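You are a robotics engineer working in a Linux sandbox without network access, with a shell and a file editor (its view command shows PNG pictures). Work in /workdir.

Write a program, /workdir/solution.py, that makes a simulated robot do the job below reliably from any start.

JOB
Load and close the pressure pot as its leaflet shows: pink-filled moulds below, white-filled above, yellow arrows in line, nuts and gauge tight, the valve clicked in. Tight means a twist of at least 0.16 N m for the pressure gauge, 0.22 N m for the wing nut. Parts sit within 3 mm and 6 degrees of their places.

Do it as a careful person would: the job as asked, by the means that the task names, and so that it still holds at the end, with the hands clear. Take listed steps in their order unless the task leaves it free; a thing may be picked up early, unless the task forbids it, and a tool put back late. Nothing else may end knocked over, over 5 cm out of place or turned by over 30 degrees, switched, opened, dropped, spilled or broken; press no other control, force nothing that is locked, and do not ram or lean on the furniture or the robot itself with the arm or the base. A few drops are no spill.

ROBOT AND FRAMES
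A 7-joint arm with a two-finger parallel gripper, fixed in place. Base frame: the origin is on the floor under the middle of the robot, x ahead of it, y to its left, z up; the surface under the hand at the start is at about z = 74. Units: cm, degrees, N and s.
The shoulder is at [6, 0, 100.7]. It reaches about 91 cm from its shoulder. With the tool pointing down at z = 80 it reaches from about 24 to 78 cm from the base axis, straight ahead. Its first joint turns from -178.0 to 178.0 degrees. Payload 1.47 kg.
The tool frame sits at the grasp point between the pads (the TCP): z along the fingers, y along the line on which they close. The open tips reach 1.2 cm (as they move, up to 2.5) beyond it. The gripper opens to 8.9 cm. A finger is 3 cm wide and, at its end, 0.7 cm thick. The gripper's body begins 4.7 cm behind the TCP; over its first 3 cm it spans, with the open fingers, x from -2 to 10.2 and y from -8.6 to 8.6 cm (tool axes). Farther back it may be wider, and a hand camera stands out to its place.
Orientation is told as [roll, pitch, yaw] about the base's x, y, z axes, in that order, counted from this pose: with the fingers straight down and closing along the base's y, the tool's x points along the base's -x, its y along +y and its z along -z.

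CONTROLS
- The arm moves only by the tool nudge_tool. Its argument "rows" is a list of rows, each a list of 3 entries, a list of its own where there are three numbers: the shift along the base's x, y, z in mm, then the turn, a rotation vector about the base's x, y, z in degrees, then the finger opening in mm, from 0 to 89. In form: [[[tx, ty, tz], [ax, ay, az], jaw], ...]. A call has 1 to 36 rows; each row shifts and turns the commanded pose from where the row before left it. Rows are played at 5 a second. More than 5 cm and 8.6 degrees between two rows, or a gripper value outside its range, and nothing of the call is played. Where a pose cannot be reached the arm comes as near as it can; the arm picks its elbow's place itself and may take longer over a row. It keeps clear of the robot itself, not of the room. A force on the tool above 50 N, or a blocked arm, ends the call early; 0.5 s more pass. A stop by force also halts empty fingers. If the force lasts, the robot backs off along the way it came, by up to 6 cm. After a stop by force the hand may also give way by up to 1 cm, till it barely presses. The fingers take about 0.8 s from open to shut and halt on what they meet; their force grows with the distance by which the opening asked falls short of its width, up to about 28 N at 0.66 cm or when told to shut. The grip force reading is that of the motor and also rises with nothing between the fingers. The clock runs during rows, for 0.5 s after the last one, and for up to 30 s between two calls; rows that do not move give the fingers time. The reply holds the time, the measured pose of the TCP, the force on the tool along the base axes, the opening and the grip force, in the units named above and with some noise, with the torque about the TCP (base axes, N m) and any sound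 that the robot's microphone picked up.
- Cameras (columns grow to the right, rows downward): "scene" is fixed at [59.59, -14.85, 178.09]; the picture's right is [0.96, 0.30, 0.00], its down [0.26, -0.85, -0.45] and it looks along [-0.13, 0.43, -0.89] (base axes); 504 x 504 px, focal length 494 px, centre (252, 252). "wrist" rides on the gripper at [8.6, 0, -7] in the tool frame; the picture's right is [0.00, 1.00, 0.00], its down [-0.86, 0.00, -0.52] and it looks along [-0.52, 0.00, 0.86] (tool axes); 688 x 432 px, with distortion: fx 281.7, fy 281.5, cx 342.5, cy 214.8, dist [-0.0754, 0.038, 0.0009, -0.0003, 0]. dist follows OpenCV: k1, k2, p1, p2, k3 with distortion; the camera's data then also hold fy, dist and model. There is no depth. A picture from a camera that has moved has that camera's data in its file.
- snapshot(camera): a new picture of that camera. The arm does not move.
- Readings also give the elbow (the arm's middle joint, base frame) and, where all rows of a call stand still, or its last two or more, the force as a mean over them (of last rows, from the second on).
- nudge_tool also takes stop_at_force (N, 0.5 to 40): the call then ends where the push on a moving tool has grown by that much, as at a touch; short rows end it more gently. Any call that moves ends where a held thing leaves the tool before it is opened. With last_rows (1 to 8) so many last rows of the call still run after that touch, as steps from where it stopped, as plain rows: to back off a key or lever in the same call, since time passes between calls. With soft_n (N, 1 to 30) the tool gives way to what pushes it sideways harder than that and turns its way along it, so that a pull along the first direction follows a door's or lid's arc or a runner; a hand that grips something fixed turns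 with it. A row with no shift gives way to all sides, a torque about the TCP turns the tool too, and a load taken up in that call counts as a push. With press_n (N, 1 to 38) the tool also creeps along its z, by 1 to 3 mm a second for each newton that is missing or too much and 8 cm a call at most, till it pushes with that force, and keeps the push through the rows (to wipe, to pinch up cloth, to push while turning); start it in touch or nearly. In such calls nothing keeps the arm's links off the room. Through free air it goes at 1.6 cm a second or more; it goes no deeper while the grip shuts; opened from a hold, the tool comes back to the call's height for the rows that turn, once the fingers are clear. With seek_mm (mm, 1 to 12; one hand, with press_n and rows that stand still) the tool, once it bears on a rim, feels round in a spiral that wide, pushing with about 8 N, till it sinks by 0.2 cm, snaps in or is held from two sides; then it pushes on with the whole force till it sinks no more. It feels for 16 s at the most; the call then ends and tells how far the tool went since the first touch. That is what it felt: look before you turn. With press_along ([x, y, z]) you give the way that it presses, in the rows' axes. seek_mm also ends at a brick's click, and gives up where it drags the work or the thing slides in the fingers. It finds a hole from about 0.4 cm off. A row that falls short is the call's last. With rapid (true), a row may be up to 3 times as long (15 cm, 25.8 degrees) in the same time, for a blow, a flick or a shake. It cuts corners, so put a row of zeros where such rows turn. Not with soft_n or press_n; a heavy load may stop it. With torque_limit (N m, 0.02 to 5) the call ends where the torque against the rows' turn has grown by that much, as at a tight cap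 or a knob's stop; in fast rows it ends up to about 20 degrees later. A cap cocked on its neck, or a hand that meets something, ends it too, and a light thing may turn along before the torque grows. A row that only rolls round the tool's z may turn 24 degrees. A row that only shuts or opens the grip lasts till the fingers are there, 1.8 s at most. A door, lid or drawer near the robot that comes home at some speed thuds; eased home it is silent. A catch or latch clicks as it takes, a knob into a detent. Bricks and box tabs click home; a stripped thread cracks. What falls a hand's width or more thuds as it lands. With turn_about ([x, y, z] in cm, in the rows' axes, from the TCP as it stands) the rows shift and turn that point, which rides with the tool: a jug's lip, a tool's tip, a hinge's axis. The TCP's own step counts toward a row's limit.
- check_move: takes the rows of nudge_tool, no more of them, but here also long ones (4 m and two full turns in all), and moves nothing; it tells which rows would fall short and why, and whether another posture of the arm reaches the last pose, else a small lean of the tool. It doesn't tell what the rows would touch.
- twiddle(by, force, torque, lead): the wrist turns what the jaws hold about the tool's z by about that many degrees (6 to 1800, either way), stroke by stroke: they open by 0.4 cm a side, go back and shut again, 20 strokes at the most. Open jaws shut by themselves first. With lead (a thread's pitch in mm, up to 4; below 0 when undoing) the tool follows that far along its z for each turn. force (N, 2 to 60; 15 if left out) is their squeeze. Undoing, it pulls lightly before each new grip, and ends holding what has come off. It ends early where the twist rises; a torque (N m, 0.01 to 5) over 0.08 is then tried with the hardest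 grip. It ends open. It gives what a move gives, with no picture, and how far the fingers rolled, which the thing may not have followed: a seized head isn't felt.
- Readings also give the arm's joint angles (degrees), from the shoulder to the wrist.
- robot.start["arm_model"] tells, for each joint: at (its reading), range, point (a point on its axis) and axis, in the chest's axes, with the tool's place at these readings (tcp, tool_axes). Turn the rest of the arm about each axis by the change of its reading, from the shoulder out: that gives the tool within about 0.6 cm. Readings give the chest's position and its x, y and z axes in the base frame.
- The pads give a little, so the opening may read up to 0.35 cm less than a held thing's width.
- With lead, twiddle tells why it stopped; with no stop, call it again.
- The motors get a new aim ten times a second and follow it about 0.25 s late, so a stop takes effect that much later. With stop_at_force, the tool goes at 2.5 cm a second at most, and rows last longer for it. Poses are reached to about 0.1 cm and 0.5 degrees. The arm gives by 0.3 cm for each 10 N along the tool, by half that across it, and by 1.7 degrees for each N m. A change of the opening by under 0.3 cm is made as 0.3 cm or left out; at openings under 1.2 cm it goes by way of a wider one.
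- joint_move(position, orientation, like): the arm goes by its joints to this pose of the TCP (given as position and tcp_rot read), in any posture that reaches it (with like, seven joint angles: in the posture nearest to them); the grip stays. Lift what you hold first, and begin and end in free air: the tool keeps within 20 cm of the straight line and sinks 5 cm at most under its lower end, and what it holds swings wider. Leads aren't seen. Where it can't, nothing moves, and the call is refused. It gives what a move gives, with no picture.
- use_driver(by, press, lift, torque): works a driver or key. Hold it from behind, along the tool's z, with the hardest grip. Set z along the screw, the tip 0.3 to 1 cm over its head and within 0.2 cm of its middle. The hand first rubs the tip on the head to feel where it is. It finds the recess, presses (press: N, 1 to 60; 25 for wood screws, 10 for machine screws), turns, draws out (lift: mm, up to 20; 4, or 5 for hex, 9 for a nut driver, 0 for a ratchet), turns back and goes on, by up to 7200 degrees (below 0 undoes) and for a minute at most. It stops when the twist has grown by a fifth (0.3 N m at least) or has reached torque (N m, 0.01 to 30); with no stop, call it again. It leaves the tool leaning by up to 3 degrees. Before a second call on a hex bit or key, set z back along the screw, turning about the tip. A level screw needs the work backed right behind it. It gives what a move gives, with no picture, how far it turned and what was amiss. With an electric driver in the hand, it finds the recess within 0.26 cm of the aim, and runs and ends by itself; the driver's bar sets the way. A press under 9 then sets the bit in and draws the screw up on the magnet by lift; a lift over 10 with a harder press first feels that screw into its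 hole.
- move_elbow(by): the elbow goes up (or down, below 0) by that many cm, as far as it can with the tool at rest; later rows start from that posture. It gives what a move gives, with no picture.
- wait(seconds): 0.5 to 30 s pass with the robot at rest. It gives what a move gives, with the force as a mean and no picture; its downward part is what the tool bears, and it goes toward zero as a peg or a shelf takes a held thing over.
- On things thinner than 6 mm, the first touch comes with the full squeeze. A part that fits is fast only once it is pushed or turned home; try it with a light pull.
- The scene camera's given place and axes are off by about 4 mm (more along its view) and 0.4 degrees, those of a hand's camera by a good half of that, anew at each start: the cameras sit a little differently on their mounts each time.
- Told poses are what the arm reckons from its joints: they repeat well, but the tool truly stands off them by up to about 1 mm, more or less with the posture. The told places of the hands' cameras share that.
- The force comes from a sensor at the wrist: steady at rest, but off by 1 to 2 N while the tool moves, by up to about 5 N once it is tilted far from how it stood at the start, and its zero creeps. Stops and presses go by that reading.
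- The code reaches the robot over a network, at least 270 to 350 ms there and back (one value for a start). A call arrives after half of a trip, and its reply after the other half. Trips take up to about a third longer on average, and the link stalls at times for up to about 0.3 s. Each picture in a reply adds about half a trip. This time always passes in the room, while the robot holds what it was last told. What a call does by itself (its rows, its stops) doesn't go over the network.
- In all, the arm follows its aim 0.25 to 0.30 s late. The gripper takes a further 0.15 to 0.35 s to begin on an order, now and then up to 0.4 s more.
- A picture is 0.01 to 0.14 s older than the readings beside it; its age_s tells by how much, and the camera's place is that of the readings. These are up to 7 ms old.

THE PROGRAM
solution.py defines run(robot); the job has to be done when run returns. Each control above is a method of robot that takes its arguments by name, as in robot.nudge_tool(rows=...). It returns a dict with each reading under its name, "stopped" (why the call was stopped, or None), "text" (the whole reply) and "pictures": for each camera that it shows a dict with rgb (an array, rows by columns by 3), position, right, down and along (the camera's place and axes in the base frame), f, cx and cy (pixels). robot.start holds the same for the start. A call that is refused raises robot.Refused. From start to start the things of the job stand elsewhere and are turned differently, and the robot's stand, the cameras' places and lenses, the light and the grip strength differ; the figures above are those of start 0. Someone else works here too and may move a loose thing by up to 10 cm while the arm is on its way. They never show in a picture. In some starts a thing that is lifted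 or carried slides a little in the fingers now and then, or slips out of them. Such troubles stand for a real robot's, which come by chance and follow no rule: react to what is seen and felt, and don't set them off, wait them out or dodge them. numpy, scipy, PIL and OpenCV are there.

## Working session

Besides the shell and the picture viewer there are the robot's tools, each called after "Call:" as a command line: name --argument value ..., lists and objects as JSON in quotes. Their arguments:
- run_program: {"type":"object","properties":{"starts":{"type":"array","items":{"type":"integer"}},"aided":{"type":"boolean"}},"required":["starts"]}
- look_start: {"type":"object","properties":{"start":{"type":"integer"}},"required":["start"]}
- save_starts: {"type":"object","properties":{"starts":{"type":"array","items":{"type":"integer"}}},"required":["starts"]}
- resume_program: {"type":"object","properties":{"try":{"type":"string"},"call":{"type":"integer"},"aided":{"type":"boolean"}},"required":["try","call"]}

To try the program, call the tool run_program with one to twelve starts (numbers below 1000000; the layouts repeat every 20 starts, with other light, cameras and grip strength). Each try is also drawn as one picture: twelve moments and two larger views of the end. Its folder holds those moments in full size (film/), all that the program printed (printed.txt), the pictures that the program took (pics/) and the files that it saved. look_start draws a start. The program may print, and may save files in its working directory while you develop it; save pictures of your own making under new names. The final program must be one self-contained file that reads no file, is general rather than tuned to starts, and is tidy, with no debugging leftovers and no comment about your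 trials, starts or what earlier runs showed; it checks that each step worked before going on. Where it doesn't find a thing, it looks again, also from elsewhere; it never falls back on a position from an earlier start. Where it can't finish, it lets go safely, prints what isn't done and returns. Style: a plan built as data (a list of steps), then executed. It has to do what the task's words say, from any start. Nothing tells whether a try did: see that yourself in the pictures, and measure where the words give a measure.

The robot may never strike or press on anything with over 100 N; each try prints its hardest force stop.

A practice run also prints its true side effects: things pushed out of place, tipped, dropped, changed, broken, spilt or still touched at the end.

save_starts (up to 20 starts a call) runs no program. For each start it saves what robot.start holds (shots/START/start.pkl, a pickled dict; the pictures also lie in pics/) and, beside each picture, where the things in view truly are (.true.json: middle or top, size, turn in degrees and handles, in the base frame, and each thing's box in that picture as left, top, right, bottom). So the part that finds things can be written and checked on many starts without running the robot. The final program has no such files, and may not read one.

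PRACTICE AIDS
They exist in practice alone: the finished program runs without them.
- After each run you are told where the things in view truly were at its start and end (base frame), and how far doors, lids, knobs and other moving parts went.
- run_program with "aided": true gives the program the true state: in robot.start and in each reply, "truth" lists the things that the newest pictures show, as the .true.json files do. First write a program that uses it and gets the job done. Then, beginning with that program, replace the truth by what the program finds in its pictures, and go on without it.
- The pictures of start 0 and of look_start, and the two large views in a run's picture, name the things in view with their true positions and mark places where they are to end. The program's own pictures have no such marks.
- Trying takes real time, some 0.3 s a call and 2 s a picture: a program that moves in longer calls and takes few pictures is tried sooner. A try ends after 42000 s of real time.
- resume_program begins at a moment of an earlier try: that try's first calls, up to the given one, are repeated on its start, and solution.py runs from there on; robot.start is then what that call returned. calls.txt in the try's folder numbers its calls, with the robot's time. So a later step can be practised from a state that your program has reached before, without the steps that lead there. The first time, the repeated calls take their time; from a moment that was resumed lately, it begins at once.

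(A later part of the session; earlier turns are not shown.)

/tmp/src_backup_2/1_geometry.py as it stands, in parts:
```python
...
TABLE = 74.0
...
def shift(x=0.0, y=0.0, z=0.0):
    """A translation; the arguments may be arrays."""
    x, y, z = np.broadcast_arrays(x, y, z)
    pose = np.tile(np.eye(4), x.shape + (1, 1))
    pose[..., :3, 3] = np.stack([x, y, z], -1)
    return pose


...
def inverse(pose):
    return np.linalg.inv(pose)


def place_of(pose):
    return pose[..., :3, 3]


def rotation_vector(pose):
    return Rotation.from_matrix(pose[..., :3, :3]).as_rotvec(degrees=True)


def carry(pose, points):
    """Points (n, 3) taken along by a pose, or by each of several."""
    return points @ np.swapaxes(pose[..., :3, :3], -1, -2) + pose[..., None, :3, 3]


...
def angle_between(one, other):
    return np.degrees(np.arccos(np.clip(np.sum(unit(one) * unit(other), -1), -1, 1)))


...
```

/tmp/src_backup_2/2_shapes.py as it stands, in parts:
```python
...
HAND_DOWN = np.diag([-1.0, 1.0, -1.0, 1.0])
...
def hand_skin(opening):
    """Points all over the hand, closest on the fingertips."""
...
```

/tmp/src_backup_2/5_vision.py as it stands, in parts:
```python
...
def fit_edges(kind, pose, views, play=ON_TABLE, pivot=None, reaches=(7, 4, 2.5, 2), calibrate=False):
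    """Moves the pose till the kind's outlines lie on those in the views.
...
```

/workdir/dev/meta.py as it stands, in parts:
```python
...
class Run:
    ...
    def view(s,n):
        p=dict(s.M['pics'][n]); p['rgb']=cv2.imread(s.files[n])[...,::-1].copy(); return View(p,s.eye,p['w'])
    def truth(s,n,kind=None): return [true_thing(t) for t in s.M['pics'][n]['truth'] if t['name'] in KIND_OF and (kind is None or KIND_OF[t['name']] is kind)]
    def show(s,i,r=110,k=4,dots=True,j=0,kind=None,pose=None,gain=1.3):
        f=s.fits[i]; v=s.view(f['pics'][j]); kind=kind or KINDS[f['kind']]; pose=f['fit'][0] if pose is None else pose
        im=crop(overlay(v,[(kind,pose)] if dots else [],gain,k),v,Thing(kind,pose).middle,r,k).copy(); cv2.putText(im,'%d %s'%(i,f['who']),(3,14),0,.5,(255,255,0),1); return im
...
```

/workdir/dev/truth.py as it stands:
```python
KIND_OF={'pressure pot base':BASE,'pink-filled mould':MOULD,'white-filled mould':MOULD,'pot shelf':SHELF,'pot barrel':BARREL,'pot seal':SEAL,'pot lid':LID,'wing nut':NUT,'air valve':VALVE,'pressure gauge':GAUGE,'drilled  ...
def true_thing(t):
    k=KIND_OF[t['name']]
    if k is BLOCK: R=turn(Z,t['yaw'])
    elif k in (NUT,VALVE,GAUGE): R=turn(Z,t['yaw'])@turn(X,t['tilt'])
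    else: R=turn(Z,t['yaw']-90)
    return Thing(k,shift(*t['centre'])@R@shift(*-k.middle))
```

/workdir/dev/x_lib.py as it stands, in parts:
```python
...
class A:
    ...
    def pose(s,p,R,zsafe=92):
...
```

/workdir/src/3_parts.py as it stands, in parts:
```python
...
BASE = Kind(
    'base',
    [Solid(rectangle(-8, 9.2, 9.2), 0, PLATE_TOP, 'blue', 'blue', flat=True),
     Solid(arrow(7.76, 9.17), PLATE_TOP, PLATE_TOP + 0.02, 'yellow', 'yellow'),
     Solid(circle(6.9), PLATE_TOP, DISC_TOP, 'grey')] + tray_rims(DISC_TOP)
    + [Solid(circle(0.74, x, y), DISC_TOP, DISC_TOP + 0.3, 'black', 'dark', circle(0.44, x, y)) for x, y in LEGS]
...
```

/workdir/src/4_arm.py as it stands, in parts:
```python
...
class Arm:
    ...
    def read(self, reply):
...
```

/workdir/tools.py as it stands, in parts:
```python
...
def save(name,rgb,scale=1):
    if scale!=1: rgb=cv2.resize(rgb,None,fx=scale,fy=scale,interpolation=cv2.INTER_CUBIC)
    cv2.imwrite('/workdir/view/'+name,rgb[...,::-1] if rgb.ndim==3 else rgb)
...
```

```bash
cd /workdir && grep -n "TROUBLE\|trouble\|^== \|STEP" runs/028_start323/log.txt | head -60; head -c 1500 runs/028_start323/printed.txt
```

```text
1:STEP 0 find the parts call 0 t0 cpu1 mb100
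24:STEP 1 measure the base call 38 t88 cpu45 mb248
34:STEP 2 put a pink-filled mould on the base call 50 t119 cpu49 mb248
130:!! TROUBLE the mould does not go into its place
232:!! TROUBLE the mould does not go into its place
239:!! TROUBLE the held thing left the tool; the commanded pose is now the measured one
242:!! TROUBLE the mould slipped out
364:STEP 3 put a pink-filled mould on the base call 227 t571 cpu63 mb251
413:STEP 4 stand the shelf over them call 257 t644 cpu64 mb251
452:STEP 5 put a white-filled mould on the shelf call 281 t691 cpu66 mb252
496:STEP 6 put a white-filled mould on the shelf call 308 t758 cpu67 mb252
571:!! TROUBLE the mould does not go into its place
667:!! TROUBLE the mould does not go into its place
763:!! TROUBLE the mould does not go into its place
825:STEP 7 make room round the pot call 502 t1217 cpu74 mb253
826:STEP 8 put the barrel on call 502 t1217 cpu75 mb254
866:STEP 9 put the seal on the barrel call 527 t1267 cpu76 mb267
907:STEP 10 put the lid on with the arrows in line call 553 t1314 cpu78 mb267
947:STEP 11 put a wing nut on its stud call 578 t1363 cpu81 mb267
1239:!! TROUBLE the fingers did not get hold of the wing nut
1601:!! TROUBLE the wing nut does not come to lie so that it can be fitted
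1948:!! TROUBLE the wing nut does not come to lie so that it can be fitted
2214:!! TROUBLE the fingers did not get hold of the wing nut
2246:!! TROUBLE the fingers did not get hold of the wing nut
2486:!! TROUBLE stopped in row 5: the held thing left the tool; the commanded pose is now the measured one
2488:!! TROUBLE the wing nut slipped out
2559:STEP 12 run the wing nut down call 1670 t3601 cpu263 mb278
2641:STEP 13 put a wing nut on its stud call 1721 t3710 cpu264 mb278
2684:STEP 14 run the wing nut down call 1747 t3760 cpu266 mb278
2772:STEP 15 put a wing nut on its stud call 1802 t3880 cpu267 mb279
3035:!! TROUBLE stopped in row 5: the held thing left the tool; the commanded pose is now the measured one
3037:!! TROUBLE the wing nut slipped out
3081:!! TROUBLE the fingers did not get hold of the wing nut
3127:!! TROUBLE the fingers did not get hold of the wing nut
3173:!! TROUBLE the fingers did not get hold of the wing nut
3219:!! TROUBLE the fingers did not get hold of the wing nut
3265:!! TROUBLE the fingers did not get hold of the wing nut
3311:!! TROUBLE the fingers did not get hold of the wing nut
3357:!! TROUBLE the fingers did not get hold of the wing nut
Stopped: the fingers did not get hold of the wing nut. Not done: put a ['2:the mould does not go into its place', '2:the mould does not go into its place', '2:the held thing left the tool; the commanded pose is now the ', '2:the mould slipped out', '6:the mould does not go into its place', '6:the mould does not go into its place', '6:the mould does not go into its place', '11:the fingers did not get hold of the wing nut']
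```

```bash
cd /workdir && dev/lg 028_start323 2 2 c | head -130
```

```text
STEP 2 put a pink-filled mould on the base call 50 t119 cpu49 mb248
   c51 122s joint  > (41.80 18.64 86.08) F(0 .7 1.0) Tz-.02 w8.87  
   c52 124s nudge 1r (0 0 -18.6) 0° j89 {sf12} > (41.83 18.70 84.19) F(-.3 .6 1.1) Tz-.03 w8.87  
 = locate (44.89 21.47 74.78) pink1.00 err(.19 .37 -.02 .06)
 = next_carry cost6.5 w3.9 final1 tilt 0>0
   c54 128s joint  > (44.89 21.49 84.02) F(-.2 .8 .3) Tz0.01 w8.87  
   c55 130s nudge 1r (0 0 0) 0° j47  > (44.89 21.50 84.03) F(-.1 .4 .2) Tz0.00 w4.73  
   c56 133s nudge 4r (0 0 -51.3) 0° j47 {sf12} > (44.87 21.50 78.89) F(-.2 .4 .1) Tz0.01 w4.73  
  fit#7 pick mould [57] s0.04 n180 d(-.18 -.02 0) (0 0 -.5) err(3.91 3.75 -.02 -1.45)
 = pick !! MOVED
   c58 135s nudge 4r (0 0 51.3) 0° j47  > (44.86 21.44 84.08) F(-.2 .4 .1) Tz0.00 w4.73  
   c59 137s nudge 1r (0 0 0) 0° j89  > (44.87 21.46 84.08) F(-.1 .5 0) Tz0.01 w8.87  
   c60 140s joint  > (42.23 18.89 84.16) F(-.1 .8 1.1) Tz-.03 w8.87  
   c62 143s joint  > (40.89 16.88 84.84) F(-.1 .6 .7) Tz0.00 w8.87  
 = locate (40.88 18.00 74.78) pink1.00 err(.08 .30 -.02 .07)
 = next_carry cost7.3 w3.9 final1 tilt 0>0
   c64 147s joint  > (42.70 19.68 84.04) F(-.2 .5 .1) Tz0.01 w8.87  
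   c65 149s nudge 1r (0 0 0) 0° j47  > (42.69 19.68 84.04) F(-.2 .5 .2) Tz0.01 w4.73  
   c66 152s nudge 4r (0 0 -51.3) 0° j47 {sf12} > (42.70 19.71 78.89) F(-.2 .4 .4) Tz0.01 w4.73  
  fit#13 pick mould [67] s0.60 n180 d(.09 .07 0) (0 0 -.1) err(.17 .37 -.02 -.06)
   c68 153s nudge 1r (1.0 .6 -7.2) 0° j47  > (42.87 19.80 78.22) F(-.2 .5 .2) Tz0.01 w4.73  
   c69 155s nudge 5r (-.7 -.3 -13.2) 0° j47 {sf6} > (42.79 19.75 76.85) F(-.1 .5 .2) Tz0.00 w4.73  
   c70 157s nudge 1r (0 0 0) 0° j34  > (42.81 19.75 76.88) F(.1 .4 .8) Tz0.00 w3.83  
   c71 158s wait {'seconds': .5} > (42.81 19.75 76.88) F(-.2 .2 1.6) Tz0.02 w3.83  
   c72 160s nudge 6r (0 0 20.0) 0° j34 {sf15} > (42.74 19.74 78.86) F(-.3 .4 -.4) Tz0.00 w3.83  
 > fit_in mould
  fit#14 sight mould [73] s0.52 n157 d(-.03 .02 -.02) (.2 -.3 -.5) err(.18 .36 -.06 -1.62)
   c74 163s nudge 6r (0 0 91.8) 0° j34  > (42.74 19.75 88.01) F(0 .4 -.4) Tz0.01 w3.83  
   c75 166s joint  > (53.79 44.04 88.08) F(.1 .2 -.1) Tz0.01 w3.83  
   c76 170s nudge 5r (0 0 -82.0) 0° j34 {sf12} > (53.82 44.00 79.88) F(-.2 .3 -.2) Tz0.00 w3.83  
  fit#15 sight mould [77] s0.55 n157 d(-.01 .06 0) (-.1 -.1 -.5) err(.17 .15 .09 -1.36)
  fit#16 track_pot base [77] s0.81 n305 d(-.01 -.11 0) (0 0 .3) err(.09 .23 0 -.20)
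   c78 173s nudge 3r (.1 -1.1 -6.9) 0° j34 {sf4} > (53.78 43.93 79.14) F(-.1 .5 -.3) Tz0.01 w3.83  
   c79 175s nudge 7r (.5 -.4 -10.0) 0° j34 {sf4} > (53.86 43.90 78.88) F(-.4 -.1 1.1) Tz0.01 w3.83 STOPF5
 = lower .29
 > feel_in
   c80 192s nudge 5r (0 0 0) 0° j34 {'press_n': 8, 'seek_mm': 3} > (54.06 43.72 78.88) F(-2.7 1.5 7.4) Tz0.05 w3.83  
 = feel_in False .30
   c81 194s nudge 3r (0 0 9.0) 0° j34 {sf15} > (53.90 43.54 79.04) F(-.1 4.0 -2.1) Tz0.02 w3.83  
  fit#17 sight mould [82] s0.54 n155 d(.01 .09 .13) (2.1 1.9 -1.1) err(.07 .16 .11 -1.00)
  fit#18 track_pot base [82] s0.74 n262 d(-.01 .01 0) (0 0 .1) err(.07 .24 0 -.08)
   c83 195s nudge 2r (-1.7 4.7 7.5) 4° j34 {sf6} > (53.96 43.87 80.01) F(-.2 .4 -.4) Tz0.00 w3.83  
  fit#19 sight mould [84] s0.57 n155 d(-.03 .09 .13) (2.4 1.9 -.5) err(.15 .12 .11 -.83)
  fit#20 track_pot base [84] s0.79 n294 d(.01 .02 0) (0 0 -.1) err(.08 .26 0 -.16)
   c85 197s nudge 1r (-1.9 1.2 -2.2) 0° j34 {sf6} > (53.74 44.04 79.73) F(-.4 .5 -.2) Tz0.01 w3.83  
  fit#21 sight mould [86] s0.55 n155 d(.01 .10 .15) (2.6 2.0 -1.1) err(.16 .11 .06 -.70)
  fit#22 track_pot base [86] s0.79 n297 d(0 0 0) (0 0 0) err(.08 .26 0 -.17)
   c87 199s nudge 2r (0 -.3 -5.4) 1° j34 {sf4} > (53.71 43.93 79.17) F(-.3 .4 -.3) Tz0.00 w3.83  
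   c88 201s nudge 7r (.3 .8 -10.3) 0° j34 {sf4} > (53.76 43.97 78.96) F(.1 .5 .5) Tz0.00 w3.83 STOPF5
 = lower .37
 > feel_in
   c89 211s nudge 5r (0 0 0) 0° j34 {'press_n': 8, 'seek_mm': 3} > (53.90 43.61 78.94) F(-.5 .2 1.3) Tz0.01 w3.83 stopped in row 5: it sank and bears again, or is held from two sides;  stopp
 = feel_in False .41
   c90 212s nudge 2r (0 0 7.9) 0° j34 {sf15} > (53.89 43.59 79.67) F(-.4 .3 -.4) Tz0.01 w3.83  
  fit#23 sight mould [91] s0.55 n156 d(0 .09 .15) (2.5 2.0 -.8) err(.15 .12 .13 -1.68)
  fit#24 track_pot base [91] s0.79 n288 d(.01 -.02 0) (0 0 0) err(.09 .25 0 -.14)
   c92 214s nudge 1r (-1.4 4.0 1.2) 2° j34 {sf6} > (53.77 43.97 79.76) F(-.2 .2 -.4) Tz0.00 w3.83  
  fit#25 sight mould [93] s0.51 n156 d(-.02 .12 .17) (2.8 2.2 -.9) err(.16 .15 .09 -1.11)
  fit#26 track_pot base [93] s0.81 n299 d(.02 0 0) (0 0 -.1) err(.11 .24 0 -.24)
   c94 215s nudge 2r (.2 -.1 -5.7) 0° j34 {sf4} > (53.82 44.01 79.20) F(-.3 .3 -.4) Tz0.01 w3.83  
   c95 218s nudge 8r (-.3 -.5 -10.6) 0° j34 {sf4} > (53.83 43.98 78.96) F(0 .6 .5) Tz0.00 w3.83 STOPF6
 = lower .37
 > feel_in
   c96 235s nudge 5r (0 0 0) 0° j34 {'press_n': 8, 'seek_mm': 3} > (53.79 43.67 78.97) F(3.5 3.3 5.4) Tz-.22 w3.83  
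 = feel_in False .41
   c97 236s nudge 2r (0 0 7.9) 0° j34 {sf15} > (53.73 43.67 79.01) F(6.9 6.5 -4.3) Tz0.01 w3.83  
  fit#27 sight mould [98] s0.48 n156 d(.02 .07 .11) (2.0 1.6 -.9) err(.19 .12 .09 .01)
  fit#28 track_pot base [98] s0.72 n280 d(-.04 -.02 0) (0 0 .1) err(.06 .22 0 -.11)
   c99 238s nudge 2r (.2 3.1 7.9) 1° j34 {sf6} > (53.44 43.73 79.83) F(-.3 .4 -.8) Tz0.01 w3.83  
  fit#29 sight mould [100] s0.54 n156 d(.05 .08 .08) (1.5 1.0 -1.4) err(.14 .15 .10 -.30)
  fit#30 track_pot base [100] s0.85 n287 d(.03 .02 0) (0 0 -.2) err(.10 .24 0 -.29)
   c101 240s nudge 1r (3.3 2.2 -.2) 1° j34 {sf6} > (53.78 43.96 79.81) F(-.4 .2 -.7) Tz0.01 w3.83  
  fit#31 sight mould [102] s0.57 n156 d(.04 .07 .07) (1.5 .9 -1.2) err(.20 .12 .10 -.23)
  fit#32 track_pot base [102] s0.81 n297 d(0 .01 0) (0 0 0) err(.09 .24 0 -.26)
   c103 242s nudge 3r (-.1 .1 -6.1) 0° j34 {sf4} > (53.85 43.95 79.24) F(-.3 .5 -.4) Tz0.01 w3.83  
   c104 244s nudge 8r (-.8 .2 -10.9) 0° j34 {sf4} > (53.79 43.93 78.95) F(0 0 .5) Tz0.01 w3.83 STOPF5
 = lower .36
 > feel_in
   c105 261s nudge 5r (0 0 0) 0° j34 {'press_n': 8, 'seek_mm': 3} > (53.87 43.77 78.90) F(-3.6 -4.0 10.0) Tz0.14 w3.83  
 = feel_in False .34
   c106 263s nudge 3r (0 0 8.6) 0° j34 {sf15} > (53.83 43.76 79.21) F(-.4 .2 -.6) Tz0.01 w3.83  
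!! TROUBLE the mould does not go into its place
 > put_back
   c107 265s nudge 6r (0 0 20.0) 0° j34 {sf15} > (53.84 43.79 81.17) F(-.4 .1 -.7) Tz0.01 w3.83  
 > set_down
   c108 267s nudge 4r (0 0 62.4) 0° j34  > (53.81 43.78 87.39) F(-.2 .4 -.9) Tz0.01 w3.83  
   c109 270s joint  > (42.75 19.71 88.05) F(-.4 .3 -.6) Tz0.01 w3.83  
   c110 275s nudge 6r (0 0 -96.2) 0° j34 {sf12} > (42.77 19.78 78.49) F(-.4 .2 -.5) Tz0.02 w3.83  
   c111 276s nudge 4r (.2 -.5 -9.1) 0° j34 {sf4} > (42.74 19.66 77.51) F(-.3 .3 -.4) Tz0.01 w3.83  
   c112 279s nudge 10r (.5 .7 -14.3) 1° j34 {sf4} > (42.82 19.78 76.95) F(-.6 .1 .8) Tz0.02 w3.83 STOPF7
 = lower .07
   c113 280s nudge 1r (0 0 0) 0° j47  > (42.82 19.77 76.95) F(-.5 .3 .3) Tz0.02 w4.67  
   c114 282s nudge 3r (0 0 20.7) 0° j47  > (42.81 19.73 79.07) F(-.2 .4 .3) Tz0.01 w4.67  
   c115 283s nudge 4r (0 0 30.0) 0° j47  > (42.77 19.73 82.01) F(-.6 .1 -.1) Tz0.01 w4.67  
 > find_pot
   c116 285s nudge 1r (0 0 19.8) 0° j47  > (42.81 19.79 84.00) F(-.6 .5 -.1) Tz0.01 w4.67  
   c117 287s nudge 1r (0 0 0) 0° j89  > (42.80 19.73 83.99) F(-.4 .3 .1) Tz0.01 w8.84  
   c118 290s joint  > (51.09 43.58 93.88) F(-.6 .1 0) Tz0.02 w8.84  
   c120 294s joint  > (49.28 45.36 93.92) F(-.7 .4 .3) Tz0.00 w8.84  
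  fit#33 track_pot base [119, 121] s0.99 n1159 d(-.03 .07 0) (0 0 -.3) err(.06 .31 0 -.56)
   c122 298s joint  > (38.20 15.48 84.22) F(-.9 .1 .6) Tz-.04 w8.84  
 = locate (40.98 18.06 74.78) pink1.00 err(.18 .36 -.02 -.51)
 = next_carry cost7.3 w3.9 final1 tilt 0>0
   c124 301s joint  > (42.77 19.82 84.02) F(-.6 .4 0) Tz0.02 w8.84  
   c125 303s nudge 1r (0 0 0) 0° j47  > (42.77 19.80 84.01) F(-.5 .5 0) Tz0.02 w4.67  
   c126 306s nudge 4r (0 0 -51.3) 0° j47 {sf12} > (42.77 19.78 78.86) F(-.3 .5 .1) Tz0.02 w4.67  
  fit#36 pick mould [127] s0.63 n180 d(.04 .03 0) (0 0 -.3) err(.22 .39 -.02 -.84)
   c128 308s nudge 1r (.4 .5 -6.9) 0° j47  > (42.83 19.87 78.23) F(-.4 .5 0) Tz0.02 w4.67  
   c129 310s nudge 5r (-.2 -.4 -13.3) 0° j47 {sf6} > (42.84 19.84 76.84) F(-.6 .6 .2) Tz0.02 w4.67  
   c130 311s nudge 1r (0 0 0) 0° j34  > (42.83 19.82 76.84) F(-.5 .4 0) Tz0.01 w3.83  
   c131 312s wait {'seconds': .5} > (42.84 19.82 76.84) F(-.5 .5 .1) Tz0.01 w3.83  
   c132 314s nudge 6r (0 0 20.0) 0° j34 {sf15} > (42.83 19.79 78.81) F(-.6 .3 -.7) Tz0.01 w3.83  
 > fit_in mould
  fit#37 sight mould [133] s0.47 n156 d(-.03 .04 -.03) (.4 -.4 -.7) err(.22 .39 .02 -1.25)
   c134 317s nudge 6r (0 0 91.6) 0° j34  > (42.79 19.84 87.97) F(-.5 .4 -.9) Tz0.02 w3.83  
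   c135 320s joint  > (53.78 44.02 87.98) F(-.4 .2 -.8) Tz0.02 w3.83  
   c136 325s nudge 5r (0 0 -82.4) 0° j34 {sf12} > (53.72 44.01 79.77) F(-.6 .4 -.3) Tz0.01 w3.83  
  fit#38 sight mould [137] s0.54 n156 d(-.02 .09 .02) (.1 .1 -.6) err(.14 .08 .06 -1.20)
  fit#39 track_pot base [137] s0.76 n304 d(-.01 -.07 0) (0 0 .4) err(.05 .24 0 -.18)
   c138 327s nudge 3r (.8 -1.2 -6.2) 1° j34 {sf4} > (53.84 43.87 79.15) F(-.4 .4 -.5) Tz0.02 w3.83  
   c139 329s nudge 8r (-.4 .2 -10.5) 0° j34 {sf4} > (53.85 43.85 78.90) F(-.8 0 .8) Tz0.02 w3.83 STOPF5
 = lower .35
 > feel_in
   c140 346s nudge 5r (0 0 0) 0° j34 {'press_n': 8, 'seek_mm': 3} > (54.08 43.69 78.88) F(-5.0 2.4 6.3) Tz-.05 w3.83  
 = feel_in False .39
   c141 348s nudge 3r (0 0 8.1) 0° j34 {sf15} > (54.02 43.52 79.08) F(-3.1 3.0 -2.3) Tz-.01 w3.83  
  fit#40 sight mould [142] s0.56 n155 d(.02 .07 .05) (.9 .8 -.9) err(.19 .10 .12 -1.27)
  fit#41 track_pot base [142] s0.74 n270 d(.02 0 0) (0 0 -.1) err(.07 .24 0 -.25)
   c143 350s nudge 2r (-2.8 4.4 6.8) 3° j34 {sf6} > (54.05 43.66 79.95) F(-.3 .1 -.4) Tz0.02 w3.83  
  fit#42 sight mould [144] s0.54 n155 d(0 .08 .11) (1.8 1.5 -.8) err(.13 .06 .14 -1.31)
```

```bash
cd /workdir && dev/lg 028_start323 0 1 | head -30; for r in runs/027_* runs/028_*; do echo $r $(grep "calibrate base" $r/log.txt | cut -c1-150); done
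```

```text
STEP 0 find the parts call 0 t0 cpu1 mb100
 = search_table missing []
STEP 1 measure the base call 38 t88 cpu45 mb248
 = locate (49.10 43.51 79.40) pink0.00 err(0 .21 0 -.36)
  fit#2 calibrate base [42, 44, 46, 48, 50] s0.95 n2900 d(.10 .13 0) (0 0 -.1) err(.10 .34 0 -.46)
runs/027_start111 fit#2 calibrate base [17, 19, 21, 23, 25] s0.99 n2905 d(0.11 0.03 -0.02) (-0.1 0.0 0.1) err(-0.00 0.02 -0.02 -0.04)
runs/027_start132 fit#3 calibrate base [42, 44, 46, 48, 50] s0.98 n2897 d(-0.22 0.08 -0.16) (-0.0 -0.0 -0.1) err(0.15 0.11 -0.16 -0.38)
runs/027_start154 fit#3 calibrate base [16, 18, 20, 22, 24] s0.99 n2904 d(0.12 -0.16 -0.04) (-0.1 -0.0 -0.0) err(-0.00 -0.03 -0.04 0.16)
runs/027_start176 fit#2 calibrate base [17, 19, 21, 23, 25] s0.99 n2900 d(0.17 0.13 -0.02) (0.0 0.0 0.1) err(0.05 -0.05 -0.02 -0.48)
runs/027_start197 fit#3 calibrate base [16, 18, 20, 22, 24] s0.99 n2905 d(0.08 0.14 -0.01) (-0.1 0.1 -0.1) err(0.02 0.11 -0.01 -0.22)
runs/027_start48 fit#2 calibrate base [17, 19, 21, 23, 25] s0.99 n2902 d(0.29 0.13 -0.02) (-0.0 0.1 0.1) err(-0.10 -0.15 -0.02 -0.23)
runs/027_start69 fit#5 calibrate base [17, 19, 21, 23, 25] s0.98 n2897 d(0.12 -0.19 -0.03) (0.0 0.1 0.2) err(-0.07 -0.04 -0.03 0.22)
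runs/027_start90 fit#4 calibrate base [29, 31, 33, 35, 37] s0.99 n2905 d(-0.21 -0.40 -0.07) (-0.1 -0.0 -0.3) err(-0.03 -0.09 -0.07 -0.45)
runs/028_start238 fit#2 calibrate base [16, 18, 20, 22, 24] s0.98 n2899 d(0.13 -0.06 0.00) (0.0 0.0 -0.3) err(0.06 0.15 0.00 -0.82)
runs/028_start259 fit#2 calibrate base [16, 18, 20, 22, 24] s0.98 n2901 d(-0.15 -0.08 0.00) (0.0 0.0 -0.3) err(0.02 -0.17 0.00 -0.14)
runs/028_start260 fit#4 calibrate base [16, 18, 20, 22, 24] s0.98 n2904 d(0.25 -0.22 0.00) (0.0 0.0 -0.0) err(-0.14 -0.01 0.00 0.64)
runs/028_start281 fit#4 calibrate base [16, 18, 20, 22, 24] s0.99 n2905 d(-0.31 -0.12 0.00) (0.0 0.0 0.3) err(0.11 -0.05 0.00 0.50)
runs/028_start302 fit#3 calibrate base [16, 18, 20, 22, 24] s0.99 n2898 d(0.38 0.12 0.00) (0.0 0.0 0.4) err(0.08 -0.13 0.00 0.00)
runs/028_start323 fit#2 calibrate base [42, 44, 46, 48, 50] s0.95 n2900 d(0.10 0.13 0.00) (0.0 0.0 -0.1) err(0.10 0.34 0.00 -0.46)
runs/028_start345 fit#3 calibrate base [16, 18, 20, 22, 24] s0.99 n2898 d(0.03 0.10 0.00) (0.0 0.0 0.1) err(0.08 -0.08 0.00 0.27)
runs/028_start366 fit#4 calibrate base [16, 18, 20, 22, 24] s0.98 n2905 d(-0.15 0.13 0.00) (0.0 0.0 -0.1) err(-0.09 0.03 0.00 0.01)
```

```bash
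cd /workdir && cat > /tmp/a.py <<'E'
exec(open('dev/meta.py').read())
R=Run('028_start323')
print(place_of(R.eye.mount),rotation_vector(R.eye.mount))
ims=[R.show(i,r=260,k=4) for i in (15,16,21,22)]
T.save('a.png',np.vstack([np.hstack(ims[:2]),np.hstack(ims[2:])]))
E
dev/v < /tmp/a.py
```

```text
[-0.07907021 -0.36403409  0.59180632] [-0.26745485  0.11809045  0.19378847]
```

View /workdir/view/a.png

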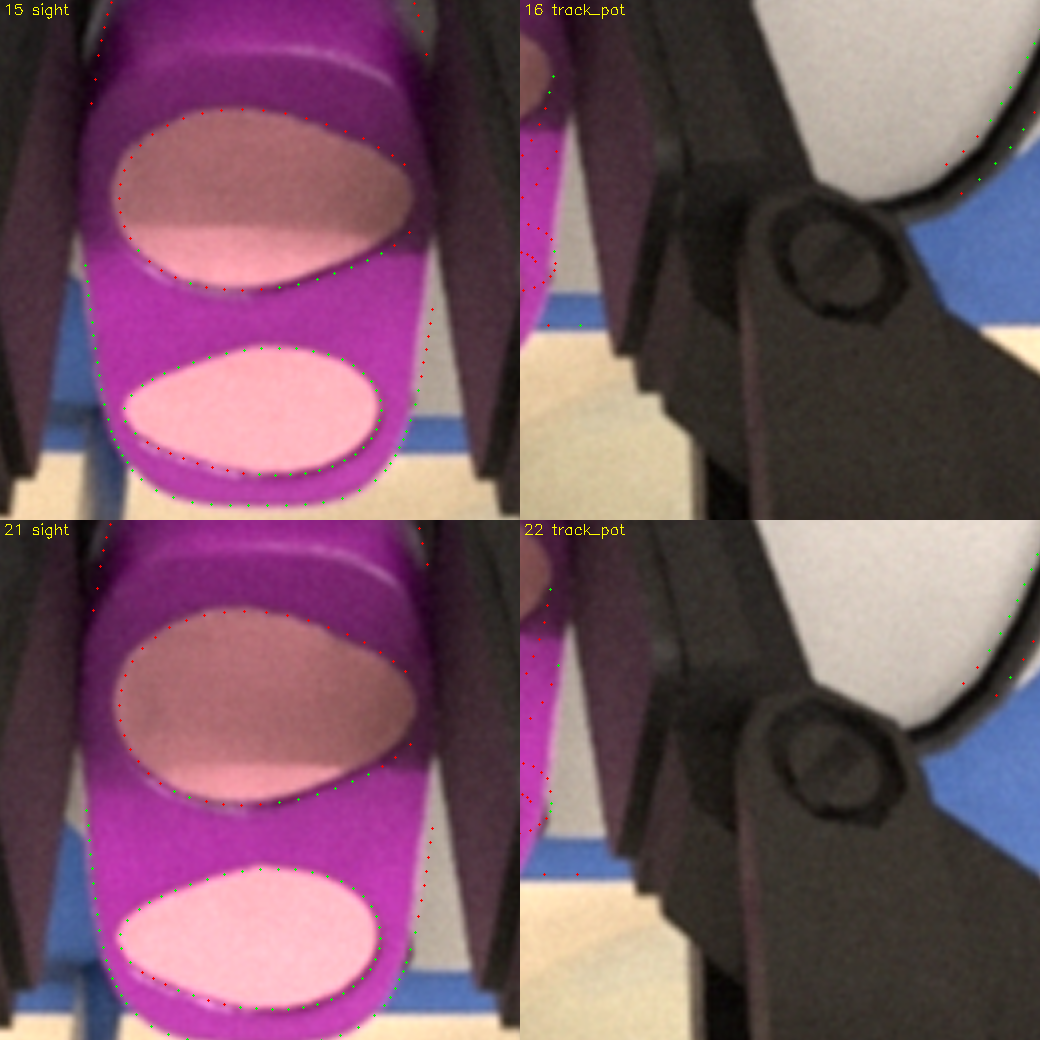

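```bash
cd /workdir && cat > /tmp/a.py <<'E'
exec(open('dev/meta.py').read())
for d in sorted(glob.glob('runs/02[78]_*')):
    R=Run(d.split('/')[-1]); f=[f for f in R.fits if f['who']=='calibrate'][-1]
    m0=R.eye.mount.copy(); views=[R.view(n) for n in f['pics']]
    tb=[t for n in f['pics'] for t in R.truth(n,BASE)][0]
    R.eye.mount=np.eye(4)
    g=fit_edges(BASE,tb.pose,views,(0,0,0,0,0,0),reaches=(8,6,4,2.5,2,2),calibrate=True); m1=R.eye.mount.copy()
    R.eye.mount=np.eye(4)
    h=fit_edges(BASE,f['pose'],views,(1,1,1,1,1,10),reaches=(8,6,4,2.5,2,2,2,2),calibrate=True); m2=R.eye.mount.copy()
    fm=lambda m:' '.join('%5.2f'%x for x in np.r_[place_of(m),rotation_vector(m)])
    print(d[5:],'s%.2f'%f['fit'][1],fm(m0),'| true s%.2f'%g.support,fm(m1),'| free s%.2f'%h.support,fm(m2),'base',fm(inverse(tb.pose)@h.pose))
E
dev/v < /tmp/a.py
```

```text
027_start111 s0.99  0.02  0.02  0.08  0.21  0.11 -0.09 | true s0.99  0.04  0.04  0.06  0.25  0.08 -0.14 | free s0.99  0.01 -0.00  0.08  0.17  0.12 -0.09 base -0.01 -0.00 -0.02 -0.12 -0.16 -0.04
027_start132 s0.98 -0.18 -0.05 -0.52 -0.14 -0.14  0.08 | true s0.83 -0.38  0.20 -0.70  0.12  0.17 -0.25 | free s0.99 -0.19 -0.07 -0.52 -0.17 -0.13  0.08 base -0.02 -0.18 -0.17  0.09  0.11 -0.38
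027_start154 s0.99  0.16 -0.02 -0.04 -0.09  0.07  0.04 | true s0.99  0.19 -0.08 -0.06 -0.19 -0.01  0.18 | free s0.99  0.16 -0.03 -0.04 -0.11  0.07  0.06 base  0.03  0.02 -0.04  0.11 -0.14  0.15
027_start176 s0.99  0.04 -0.28 -0.22 -0.11  0.02 -0.03 | true s0.97 -0.10 -0.28 -0.23 -0.10  0.26 -0.45 | free s0.99  0.04 -0.28 -0.22 -0.11  0.02 -0.04 base -0.01  0.07 -0.02 -0.08 -0.07 -0.48
027_start197 s0.99 -0.05 -0.15  0.32 -0.07 -0.06  0.08 | true s0.91  0.10  0.04  0.28  0.20 -0.24 -0.17 | free s0.99 -0.05 -0.17  0.32 -0.12 -0.05  0.10 base  0.10  0.00 -0.01  0.15  0.20 -0.24
027_start48 s0.99  0.11 -0.25  0.12  0.03 -0.05 -0.12 | true s0.74  0.02 -0.51  0.04 -0.34  0.18 -0.34 | free s0.99  0.12 -0.28  0.12 -0.02 -0.06 -0.12 base -0.01  0.19 -0.02  0.24 -0.09 -0.24
027_start69 s0.98  0.14  0.07  0.53  0.07  0.07 -0.21 | true s0.95  0.25 -0.03  0.51 -0.04 -0.09 -0.09 | free s0.99  0.15  0.05  0.53  0.04  0.05 -0.21 base  0.08 -0.03 -0.03 -0.23 -0.16  0.21
027_start90 s0.99  0.16  0.23 -0.29 -0.38 -0.15  0.26 | true s0.88  0.18  0.09 -0.32 -0.56 -0.22 -0.15 | free s0.99  0.16  0.22 -0.29 -0.40 -0.15  0.28 base  0.09  0.05 -0.08  0.15 -0.13 -0.47
028_start238 s0.98  0.01 -0.11 -0.37 -0.11  0.20  0.31 | true s0.78 -0.22  0.18 -0.46  0.26  0.59 -0.37 | free s0.98  0.02 -0.09 -0.40 -0.10  0.19  0.34 base -0.15 -0.05  0.03  0.09 -0.06 -0.85
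028_start259 s0.98  0.01  0.22  0.10  0.09 -0.13  0.33 | true s0.73 -0.03  0.03  0.10 -0.10 -0.19  0.26 | free s0.99 -0.03  0.09  0.19 -0.11 -0.07  0.34 base  0.11  0.11 -0.10  0.01 -0.21 -0.14
028_start260 s0.98  0.35  0.03  0.15  0.05 -0.04  0.01 | true s0.80  0.50 -0.07  0.10 -0.02 -0.16  0.55 | free s0.99  0.34 -0.02  0.19 -0.02 -0.03  0.01 base -0.10  0.10 -0.05  0.08  0.19  0.64
028_start281 s0.99  0.08  0.20  0.41 -0.20 -0.14 -0.31 | true s0.88 -0.04  0.35  0.38 -0.01 -0.04  0.20 | free s0.99  0.09  0.21  0.39 -0.19 -0.17 -0.31 base -0.11  0.02  0.02 -0.08 -0.12  0.49
028_start302 s0.99  0.12 -0.34 -0.41  0.02  0.03 -0.41 | true s0.83  0.05 -0.40 -0.38  0.01  0.07 -0.39 | free s0.99  0.14 -0.31 -0.46  0.04 -0.02 -0.37 base  0.03  0.16  0.06  0.13 -0.11 -0.04
028_start323 s0.95 -0.08 -0.36  0.59 -0.27  0.12  0.19 | true s0.42 -0.45  0.01  0.30 -0.11  0.84 -0.29 | free s0.98 -0.03 -0.23  0.41 -0.14  0.05  0.24 base -0.26 -0.17  0.25  0.07  0.13 -0.58
028_start345 s0.99  0.05 -0.09 -0.00  0.08 -0.14 -0.07 | true s0.94 -0.13 -0.10 -0.02  0.09  0.12  0.24 | free s0.99  0.04 -0.13  0.03  0.03 -0.13 -0.06 base -0.02  0.11 -0.04  0.05 -0.08  0.27
028_start366 s0.98 -0.04 -0.05  0.22 -0.04 -0.27  0.02 | true s0.95  0.06 -0.07  0.19 -0.05 -0.38 -0.01 | free s0.99 -0.04 -0.07  0.20 -0.09 -0.27  0.05 base  0.05 -0.08  0.01  0.12 -0.14 -0.01
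```

```bash
cd /workdir && cat > /tmp/a.py <<'E'
exec(open('dev/meta.py').read())
for d in sorted(glob.glob('runs/02[678]_*')):
    R=Run(d.split('/')[-1]); out=[]
    for n,(name,k,o) in R.M['calls'].items():
        if k.get('stop_at_force')==3 and o['stopped']:
            P=shift(*o['position']); P[:3,:3]=Rotation.from_euler('xyz',o['tcp_rot'],degrees=True).as_matrix()@HAND_DOWN[:3,:3]
            z=carry(P,hand_skin(round(k['rows'][-1][2]/10,1)))[:,2].min()-TABLE
            if abs(z)<0.5: out.append((z,angle_between(P[:3,2],-Z)))
    out=np.array(out)
    f=[f for f in R.fits if f['who']=='calibrate'][-1]; views=[R.view(n) for n in f['pics']]
    R.eye.mount=np.eye(4)
    h=fit_edges(BASE,f['pose'],views,(1,1,1,0,0,10),reaches=(8,6,4,2.5,2,2,2,2),calibrate=True)
    print(d[5:],'free z %.2f'%(h.pose[2,3]-TABLE),'touch',len(out),'med %.2f'%np.median(out[:,0]) if len(out) else '', ' '.join('%.2f@%.0f'%tuple(x) for x in out[:9]))
E
dev/v < /tmp/a.py
```

```text
Traceback (most recent call last):
  File "/tmp/v_10270.py", line 6, in <module>
    R=Run(d.split('/')[-1]); out=[]
  File "<string>", line 6, in __init__
FileNotFoundError: [Errno 2] No such file or directory: '/workdir/runs/026_start112/meta.pkl'
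```

```bash
cd /workdir && sed -i "s#runs/02\[678\]_\*#runs/02[78]_*#" /tmp/a.py && dev/v < /tmp/a.py
```

```text
027_start111 free z -0.02 touch 7 med -0.06 -0.08@60 0.00@0 -0.06@60 -0.06@60 -0.01@0 -0.07@60 -0.08@52
027_start132 free z -0.17 touch 9 med 0.01 0.05@0 0.04@0 -0.00@60 0.03@0 -0.06@60 0.04@0 0.01@60 0.01@60 -0.05@52
027_start154 free z -0.04 touch 10 med 0.01 0.03@0 0.01@20 -0.01@60 0.06@0 -0.02@60 0.01@20 -0.03@60 -0.04@60 0.04@15
027_start176 free z -0.02 touch 10 med -0.02 0.01@0 0.00@0 -0.04@60 -0.01@1 0.01@0 -0.07@60 0.01@1 -0.03@61 -0.03@59
027_start197 free z -0.01 touch 8 med -0.03 -0.02@20 -0.04@60 0.00@0 -0.05@60 -0.04@59 -0.03@60 -0.00@0 -0.04@52
027_start48 free z -0.02 touch 15 med -0.04 -0.02@0 -0.01@0 -0.07@60 -0.06@60 -0.06@61 0.01@0 -0.05@60 -0.06@60 -0.00@15
027_start69 free z -0.03 touch 11 med 0.01 0.04@0 0.04@0 -0.03@60 -0.01@50 0.05@0 0.04@1 0.01@60 -0.03@60 0.03@0
027_start90 free z -0.07 touch 13 med 0.00 0.03@0 0.03@0 0.01@60 0.03@1 -0.03@60 -0.00@20 -0.01@60 -0.05@60 0.02@20
028_start238 free z 0.03 touch 69 med 0.06 0.07@0 0.09@0 0.07@1 0.06@0 0.06@1 0.07@0 0.05@0 0.08@0 0.07@0
028_start259 free z -0.10 touch 77 med -0.01 -0.02@0 -0.01@1 -0.02@1 -0.03@0 -0.02@0 0.01@0 -0.01@0 -0.03@0 -0.03@1
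028_start260 free z -0.05 touch 46 med 0.04 0.05@1 0.03@20 0.04@0 0.01@15 -0.00@16 0.06@1 0.05@0 0.02@20 0.05@1
028_start281 free z 0.02 touch 40 med 0.03 0.02@0 0.01@0 0.03@1 0.02@1 0.03@1 0.02@1 0.02@1 0.05@1 0.04@0
028_start302 free z 0.06 touch 81 med 0.03 0.04@0 0.01@0 0.04@0 0.03@1 0.02@1 0.03@1 0.04@0 0.02@1 0.05@1
028_start323 free z 0.25 touch 61 med 0.23 0.25@0 0.29@10 0.23@0 0.22@0 0.25@0 0.26@1 0.27@0 0.24@0 0.23@0
028_start345 free z -0.04 touch 0  
028_start366 free z 0.01 touch 81 med 0.03 0.05@0 0.00@20 0.02@0 0.02@0 0.04@0 0.04@0 0.05@0 0.02@0 0.02@0
```

```bash
cd /workdir && cat dev/truth.py; cat > /tmp/a.py <<'E'
exec(open('dev/meta.py').read())
for d in sorted(glob.glob('runs/02[78]_*')):
    R=Run(d.split('/')[-1]); n=sorted(R.M['pics'])[7]
    st=list(R.M['states'].values())[0]['start']
    print(d[5:],st['chest position'],np.round(st['chest axes'],4).tolist(),[(t['name'][:5],t['centre'][2],t['tilt']) for t in R.M['pics'][n]['truth']][:4])
E
dev/v < /tmp/a.py
```

```text
KIND_OF={'pressure pot base':BASE,'pink-filled mould':MOULD,'white-filled mould':MOULD,'pot shelf':SHELF,'pot barrel':BARREL,'pot seal':SEAL,'pot lid':LID,'wing nut':NUT,'air valve':VALVE,'pressure gauge':GAUGE,'drilled block':BLOCK}
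def true_thing(t):
    k=KIND_OF[t['name']]
    if k is BLOCK: R=turn(Z,t['yaw'])
    elif k in (NUT,VALVE,GAUGE): R=turn(Z,t['yaw'])@turn(X,t['tilt'])
    else: R=turn(Z,t['yaw']-90)
    return Thing(k,shift(*t['centre'])@R@shift(*-k.middle))
027_start111 [0.0, 0.0, 100.69] [[1.0, 0.0, 0.0], [0.0, 1.0, 0.0], [0.0, 0.0, 1.0]] [('press', 79.4, 0), ('pot s', 76.9, 0), ('pink-', 74.8, 0), ('pink-', 74.8, 0)]
027_start132 [-0.01, 0.01, 100.7] [[1.0, -0.0002, 0.0], [0.0002, 1.0, 0.0], [0.0, 0.0, 1.0]] [('press', 79.4, 0), ('pot s', 76.9, 0), ('pink-', 74.8, 0), ('pink-', 74.8, 0)]
027_start154 [-0.0, -0.0, 100.71] [[1.0, -0.0002, 0.0], [0.0002, 1.0, 0.0], [0.0, 0.0, 1.0]] [('press', 79.4, 0), ('pot s', 76.9, 0), ('pink-', 74.8, 0), ('pink-', 74.8, 0)]
027_start176 [-0.0, 0.0, 100.7] [[1.0, -0.0002, 0.0], [0.0002, 1.0, 0.0], [0.0, 0.0, 1.0]] [('press', 79.4, 0), ('pot s', 76.9, 0), ('pink-', 74.8, 0), ('pink-', 74.8, 0)]
027_start197 [-0.0, 0.01, 100.7] [[1.0, 0.0, 0.0], [0.0, 1.0, 0.0], [0.0, 0.0, 1.0]] [('press', 79.4, 0), ('pot s', 76.9, 0), ('pink-', 74.8, 0), ('pink-', 74.8, 0)]
027_start48 [-0.0, 0.0, 100.69] [[1.0, 0.0, 0.0], [0.0, 1.0, 0.0], [0.0, 0.0, 1.0]] [('press', 79.4, 0), ('pot s', 76.9, 0), ('pink-', 74.8, 0), ('pink-', 74.8, 0)]
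027_start69 [0.01, -0.0, 100.69] [[1.0, -0.0002, 0.0], [0.0002, 1.0, 0.0], [0.0, 0.0, 1.0]] [('press', 79.4, 0), ('pot s', 76.9, 0), ('pink-', 74.8, 0), ('pink-', 74.8, 0)]
027_start90 [0.01, -0.0, 100.69] [[1.0, 0.0, 0.0], [0.0, 1.0, 0.0], [0.0, 0.0, 1.0]] [('press', 79.4, 0), ('pot s', 76.9, 0), ('pink-', 74.8, 0), ('pink-', 74.8, 0)]
028_start238 [-0.0, -0.0, 100.71] [[1.0, -0.0002, 0.0], [0.0002, 1.0, 0.0], [0.0, 0.0, 1.0]] [('press', 79.4, 0), ('pot s', 76.9, 0), ('pink-', 74.8, 0), ('pink-', 74.8, 0)]
028_start259 [0.01, -0.0, 100.72] [[1.0, -0.0002, 0.0], [0.0002, 1.0, 0.0], [0.0, 0.0, 1.0]] [('press', 79.4, 0), ('pot s', 76.9, 0), ('pink-', 74.8, 0), ('pink-', 74.8, 0)]
028_start260 [0.01, -0.01, 100.7] [[1.0, -0.0002, 0.0], [0.0002, 1.0, 0.0], [0.0, 0.0, 1.0]] [('press', 79.4, 0), ('pot s', 76.9, 0), ('pink-', 74.8, 0), ('pink-', 74.8, 0)]
028_start281 [-0.01, 0.0, 100.68] [[1.0, 0.0, 0.0], [0.0, 1.0, 0.0], [0.0, 0.0, 1.0]] [('press', 79.4, 0), ('pot s', 76.9, 0), ('pink-', 74.8, 0), ('pink-', 74.8, 0)]
028_start302 [-0.02, 0.0, 100.7] [[1.0, -0.0002, 0.0], [0.0002, 1.0, 0.0], [0.0, 0.0, 1.0]] [('press', 79.4, 0), ('pot s', 76.9, 0), ('pink-', 74.8, 0), ('pink-', 74.8, 0)]
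028_start323 [0.02, -0.01, 100.7] [[1.0, -0.0002, 0.0], [0.0002, 1.0, 0.0], [0.0, 0.0, 1.0]] [('press', 79.4, 0), ('pot s', 76.9, 0), ('pink-', 74.8, 0), ('pink-', 74.8, 0)]
028_start345 [-0.03, -0.0, 100.71] [[1.0, -0.0002, 0.0], [0.0002, 1.0, 0.0], [0.0, 0.0, 1.0]] [('press', 79.4, 0), ('pot s', 76.9, 0), ('pink-', 74.8, 0), ('pink-', 74.8, 0)]
028_start366 [-0.02, 0.01, 100.7] [[1.0, -0.0002, 0.0], [0.0002, 1.0, 0.0], [0.0, 0.0, 1.0]] [('press', 79.4, 0), ('pot s', 76.9, 0), ('pink-', 74.8, 0), ('pink-', 74.8, 0)]
```

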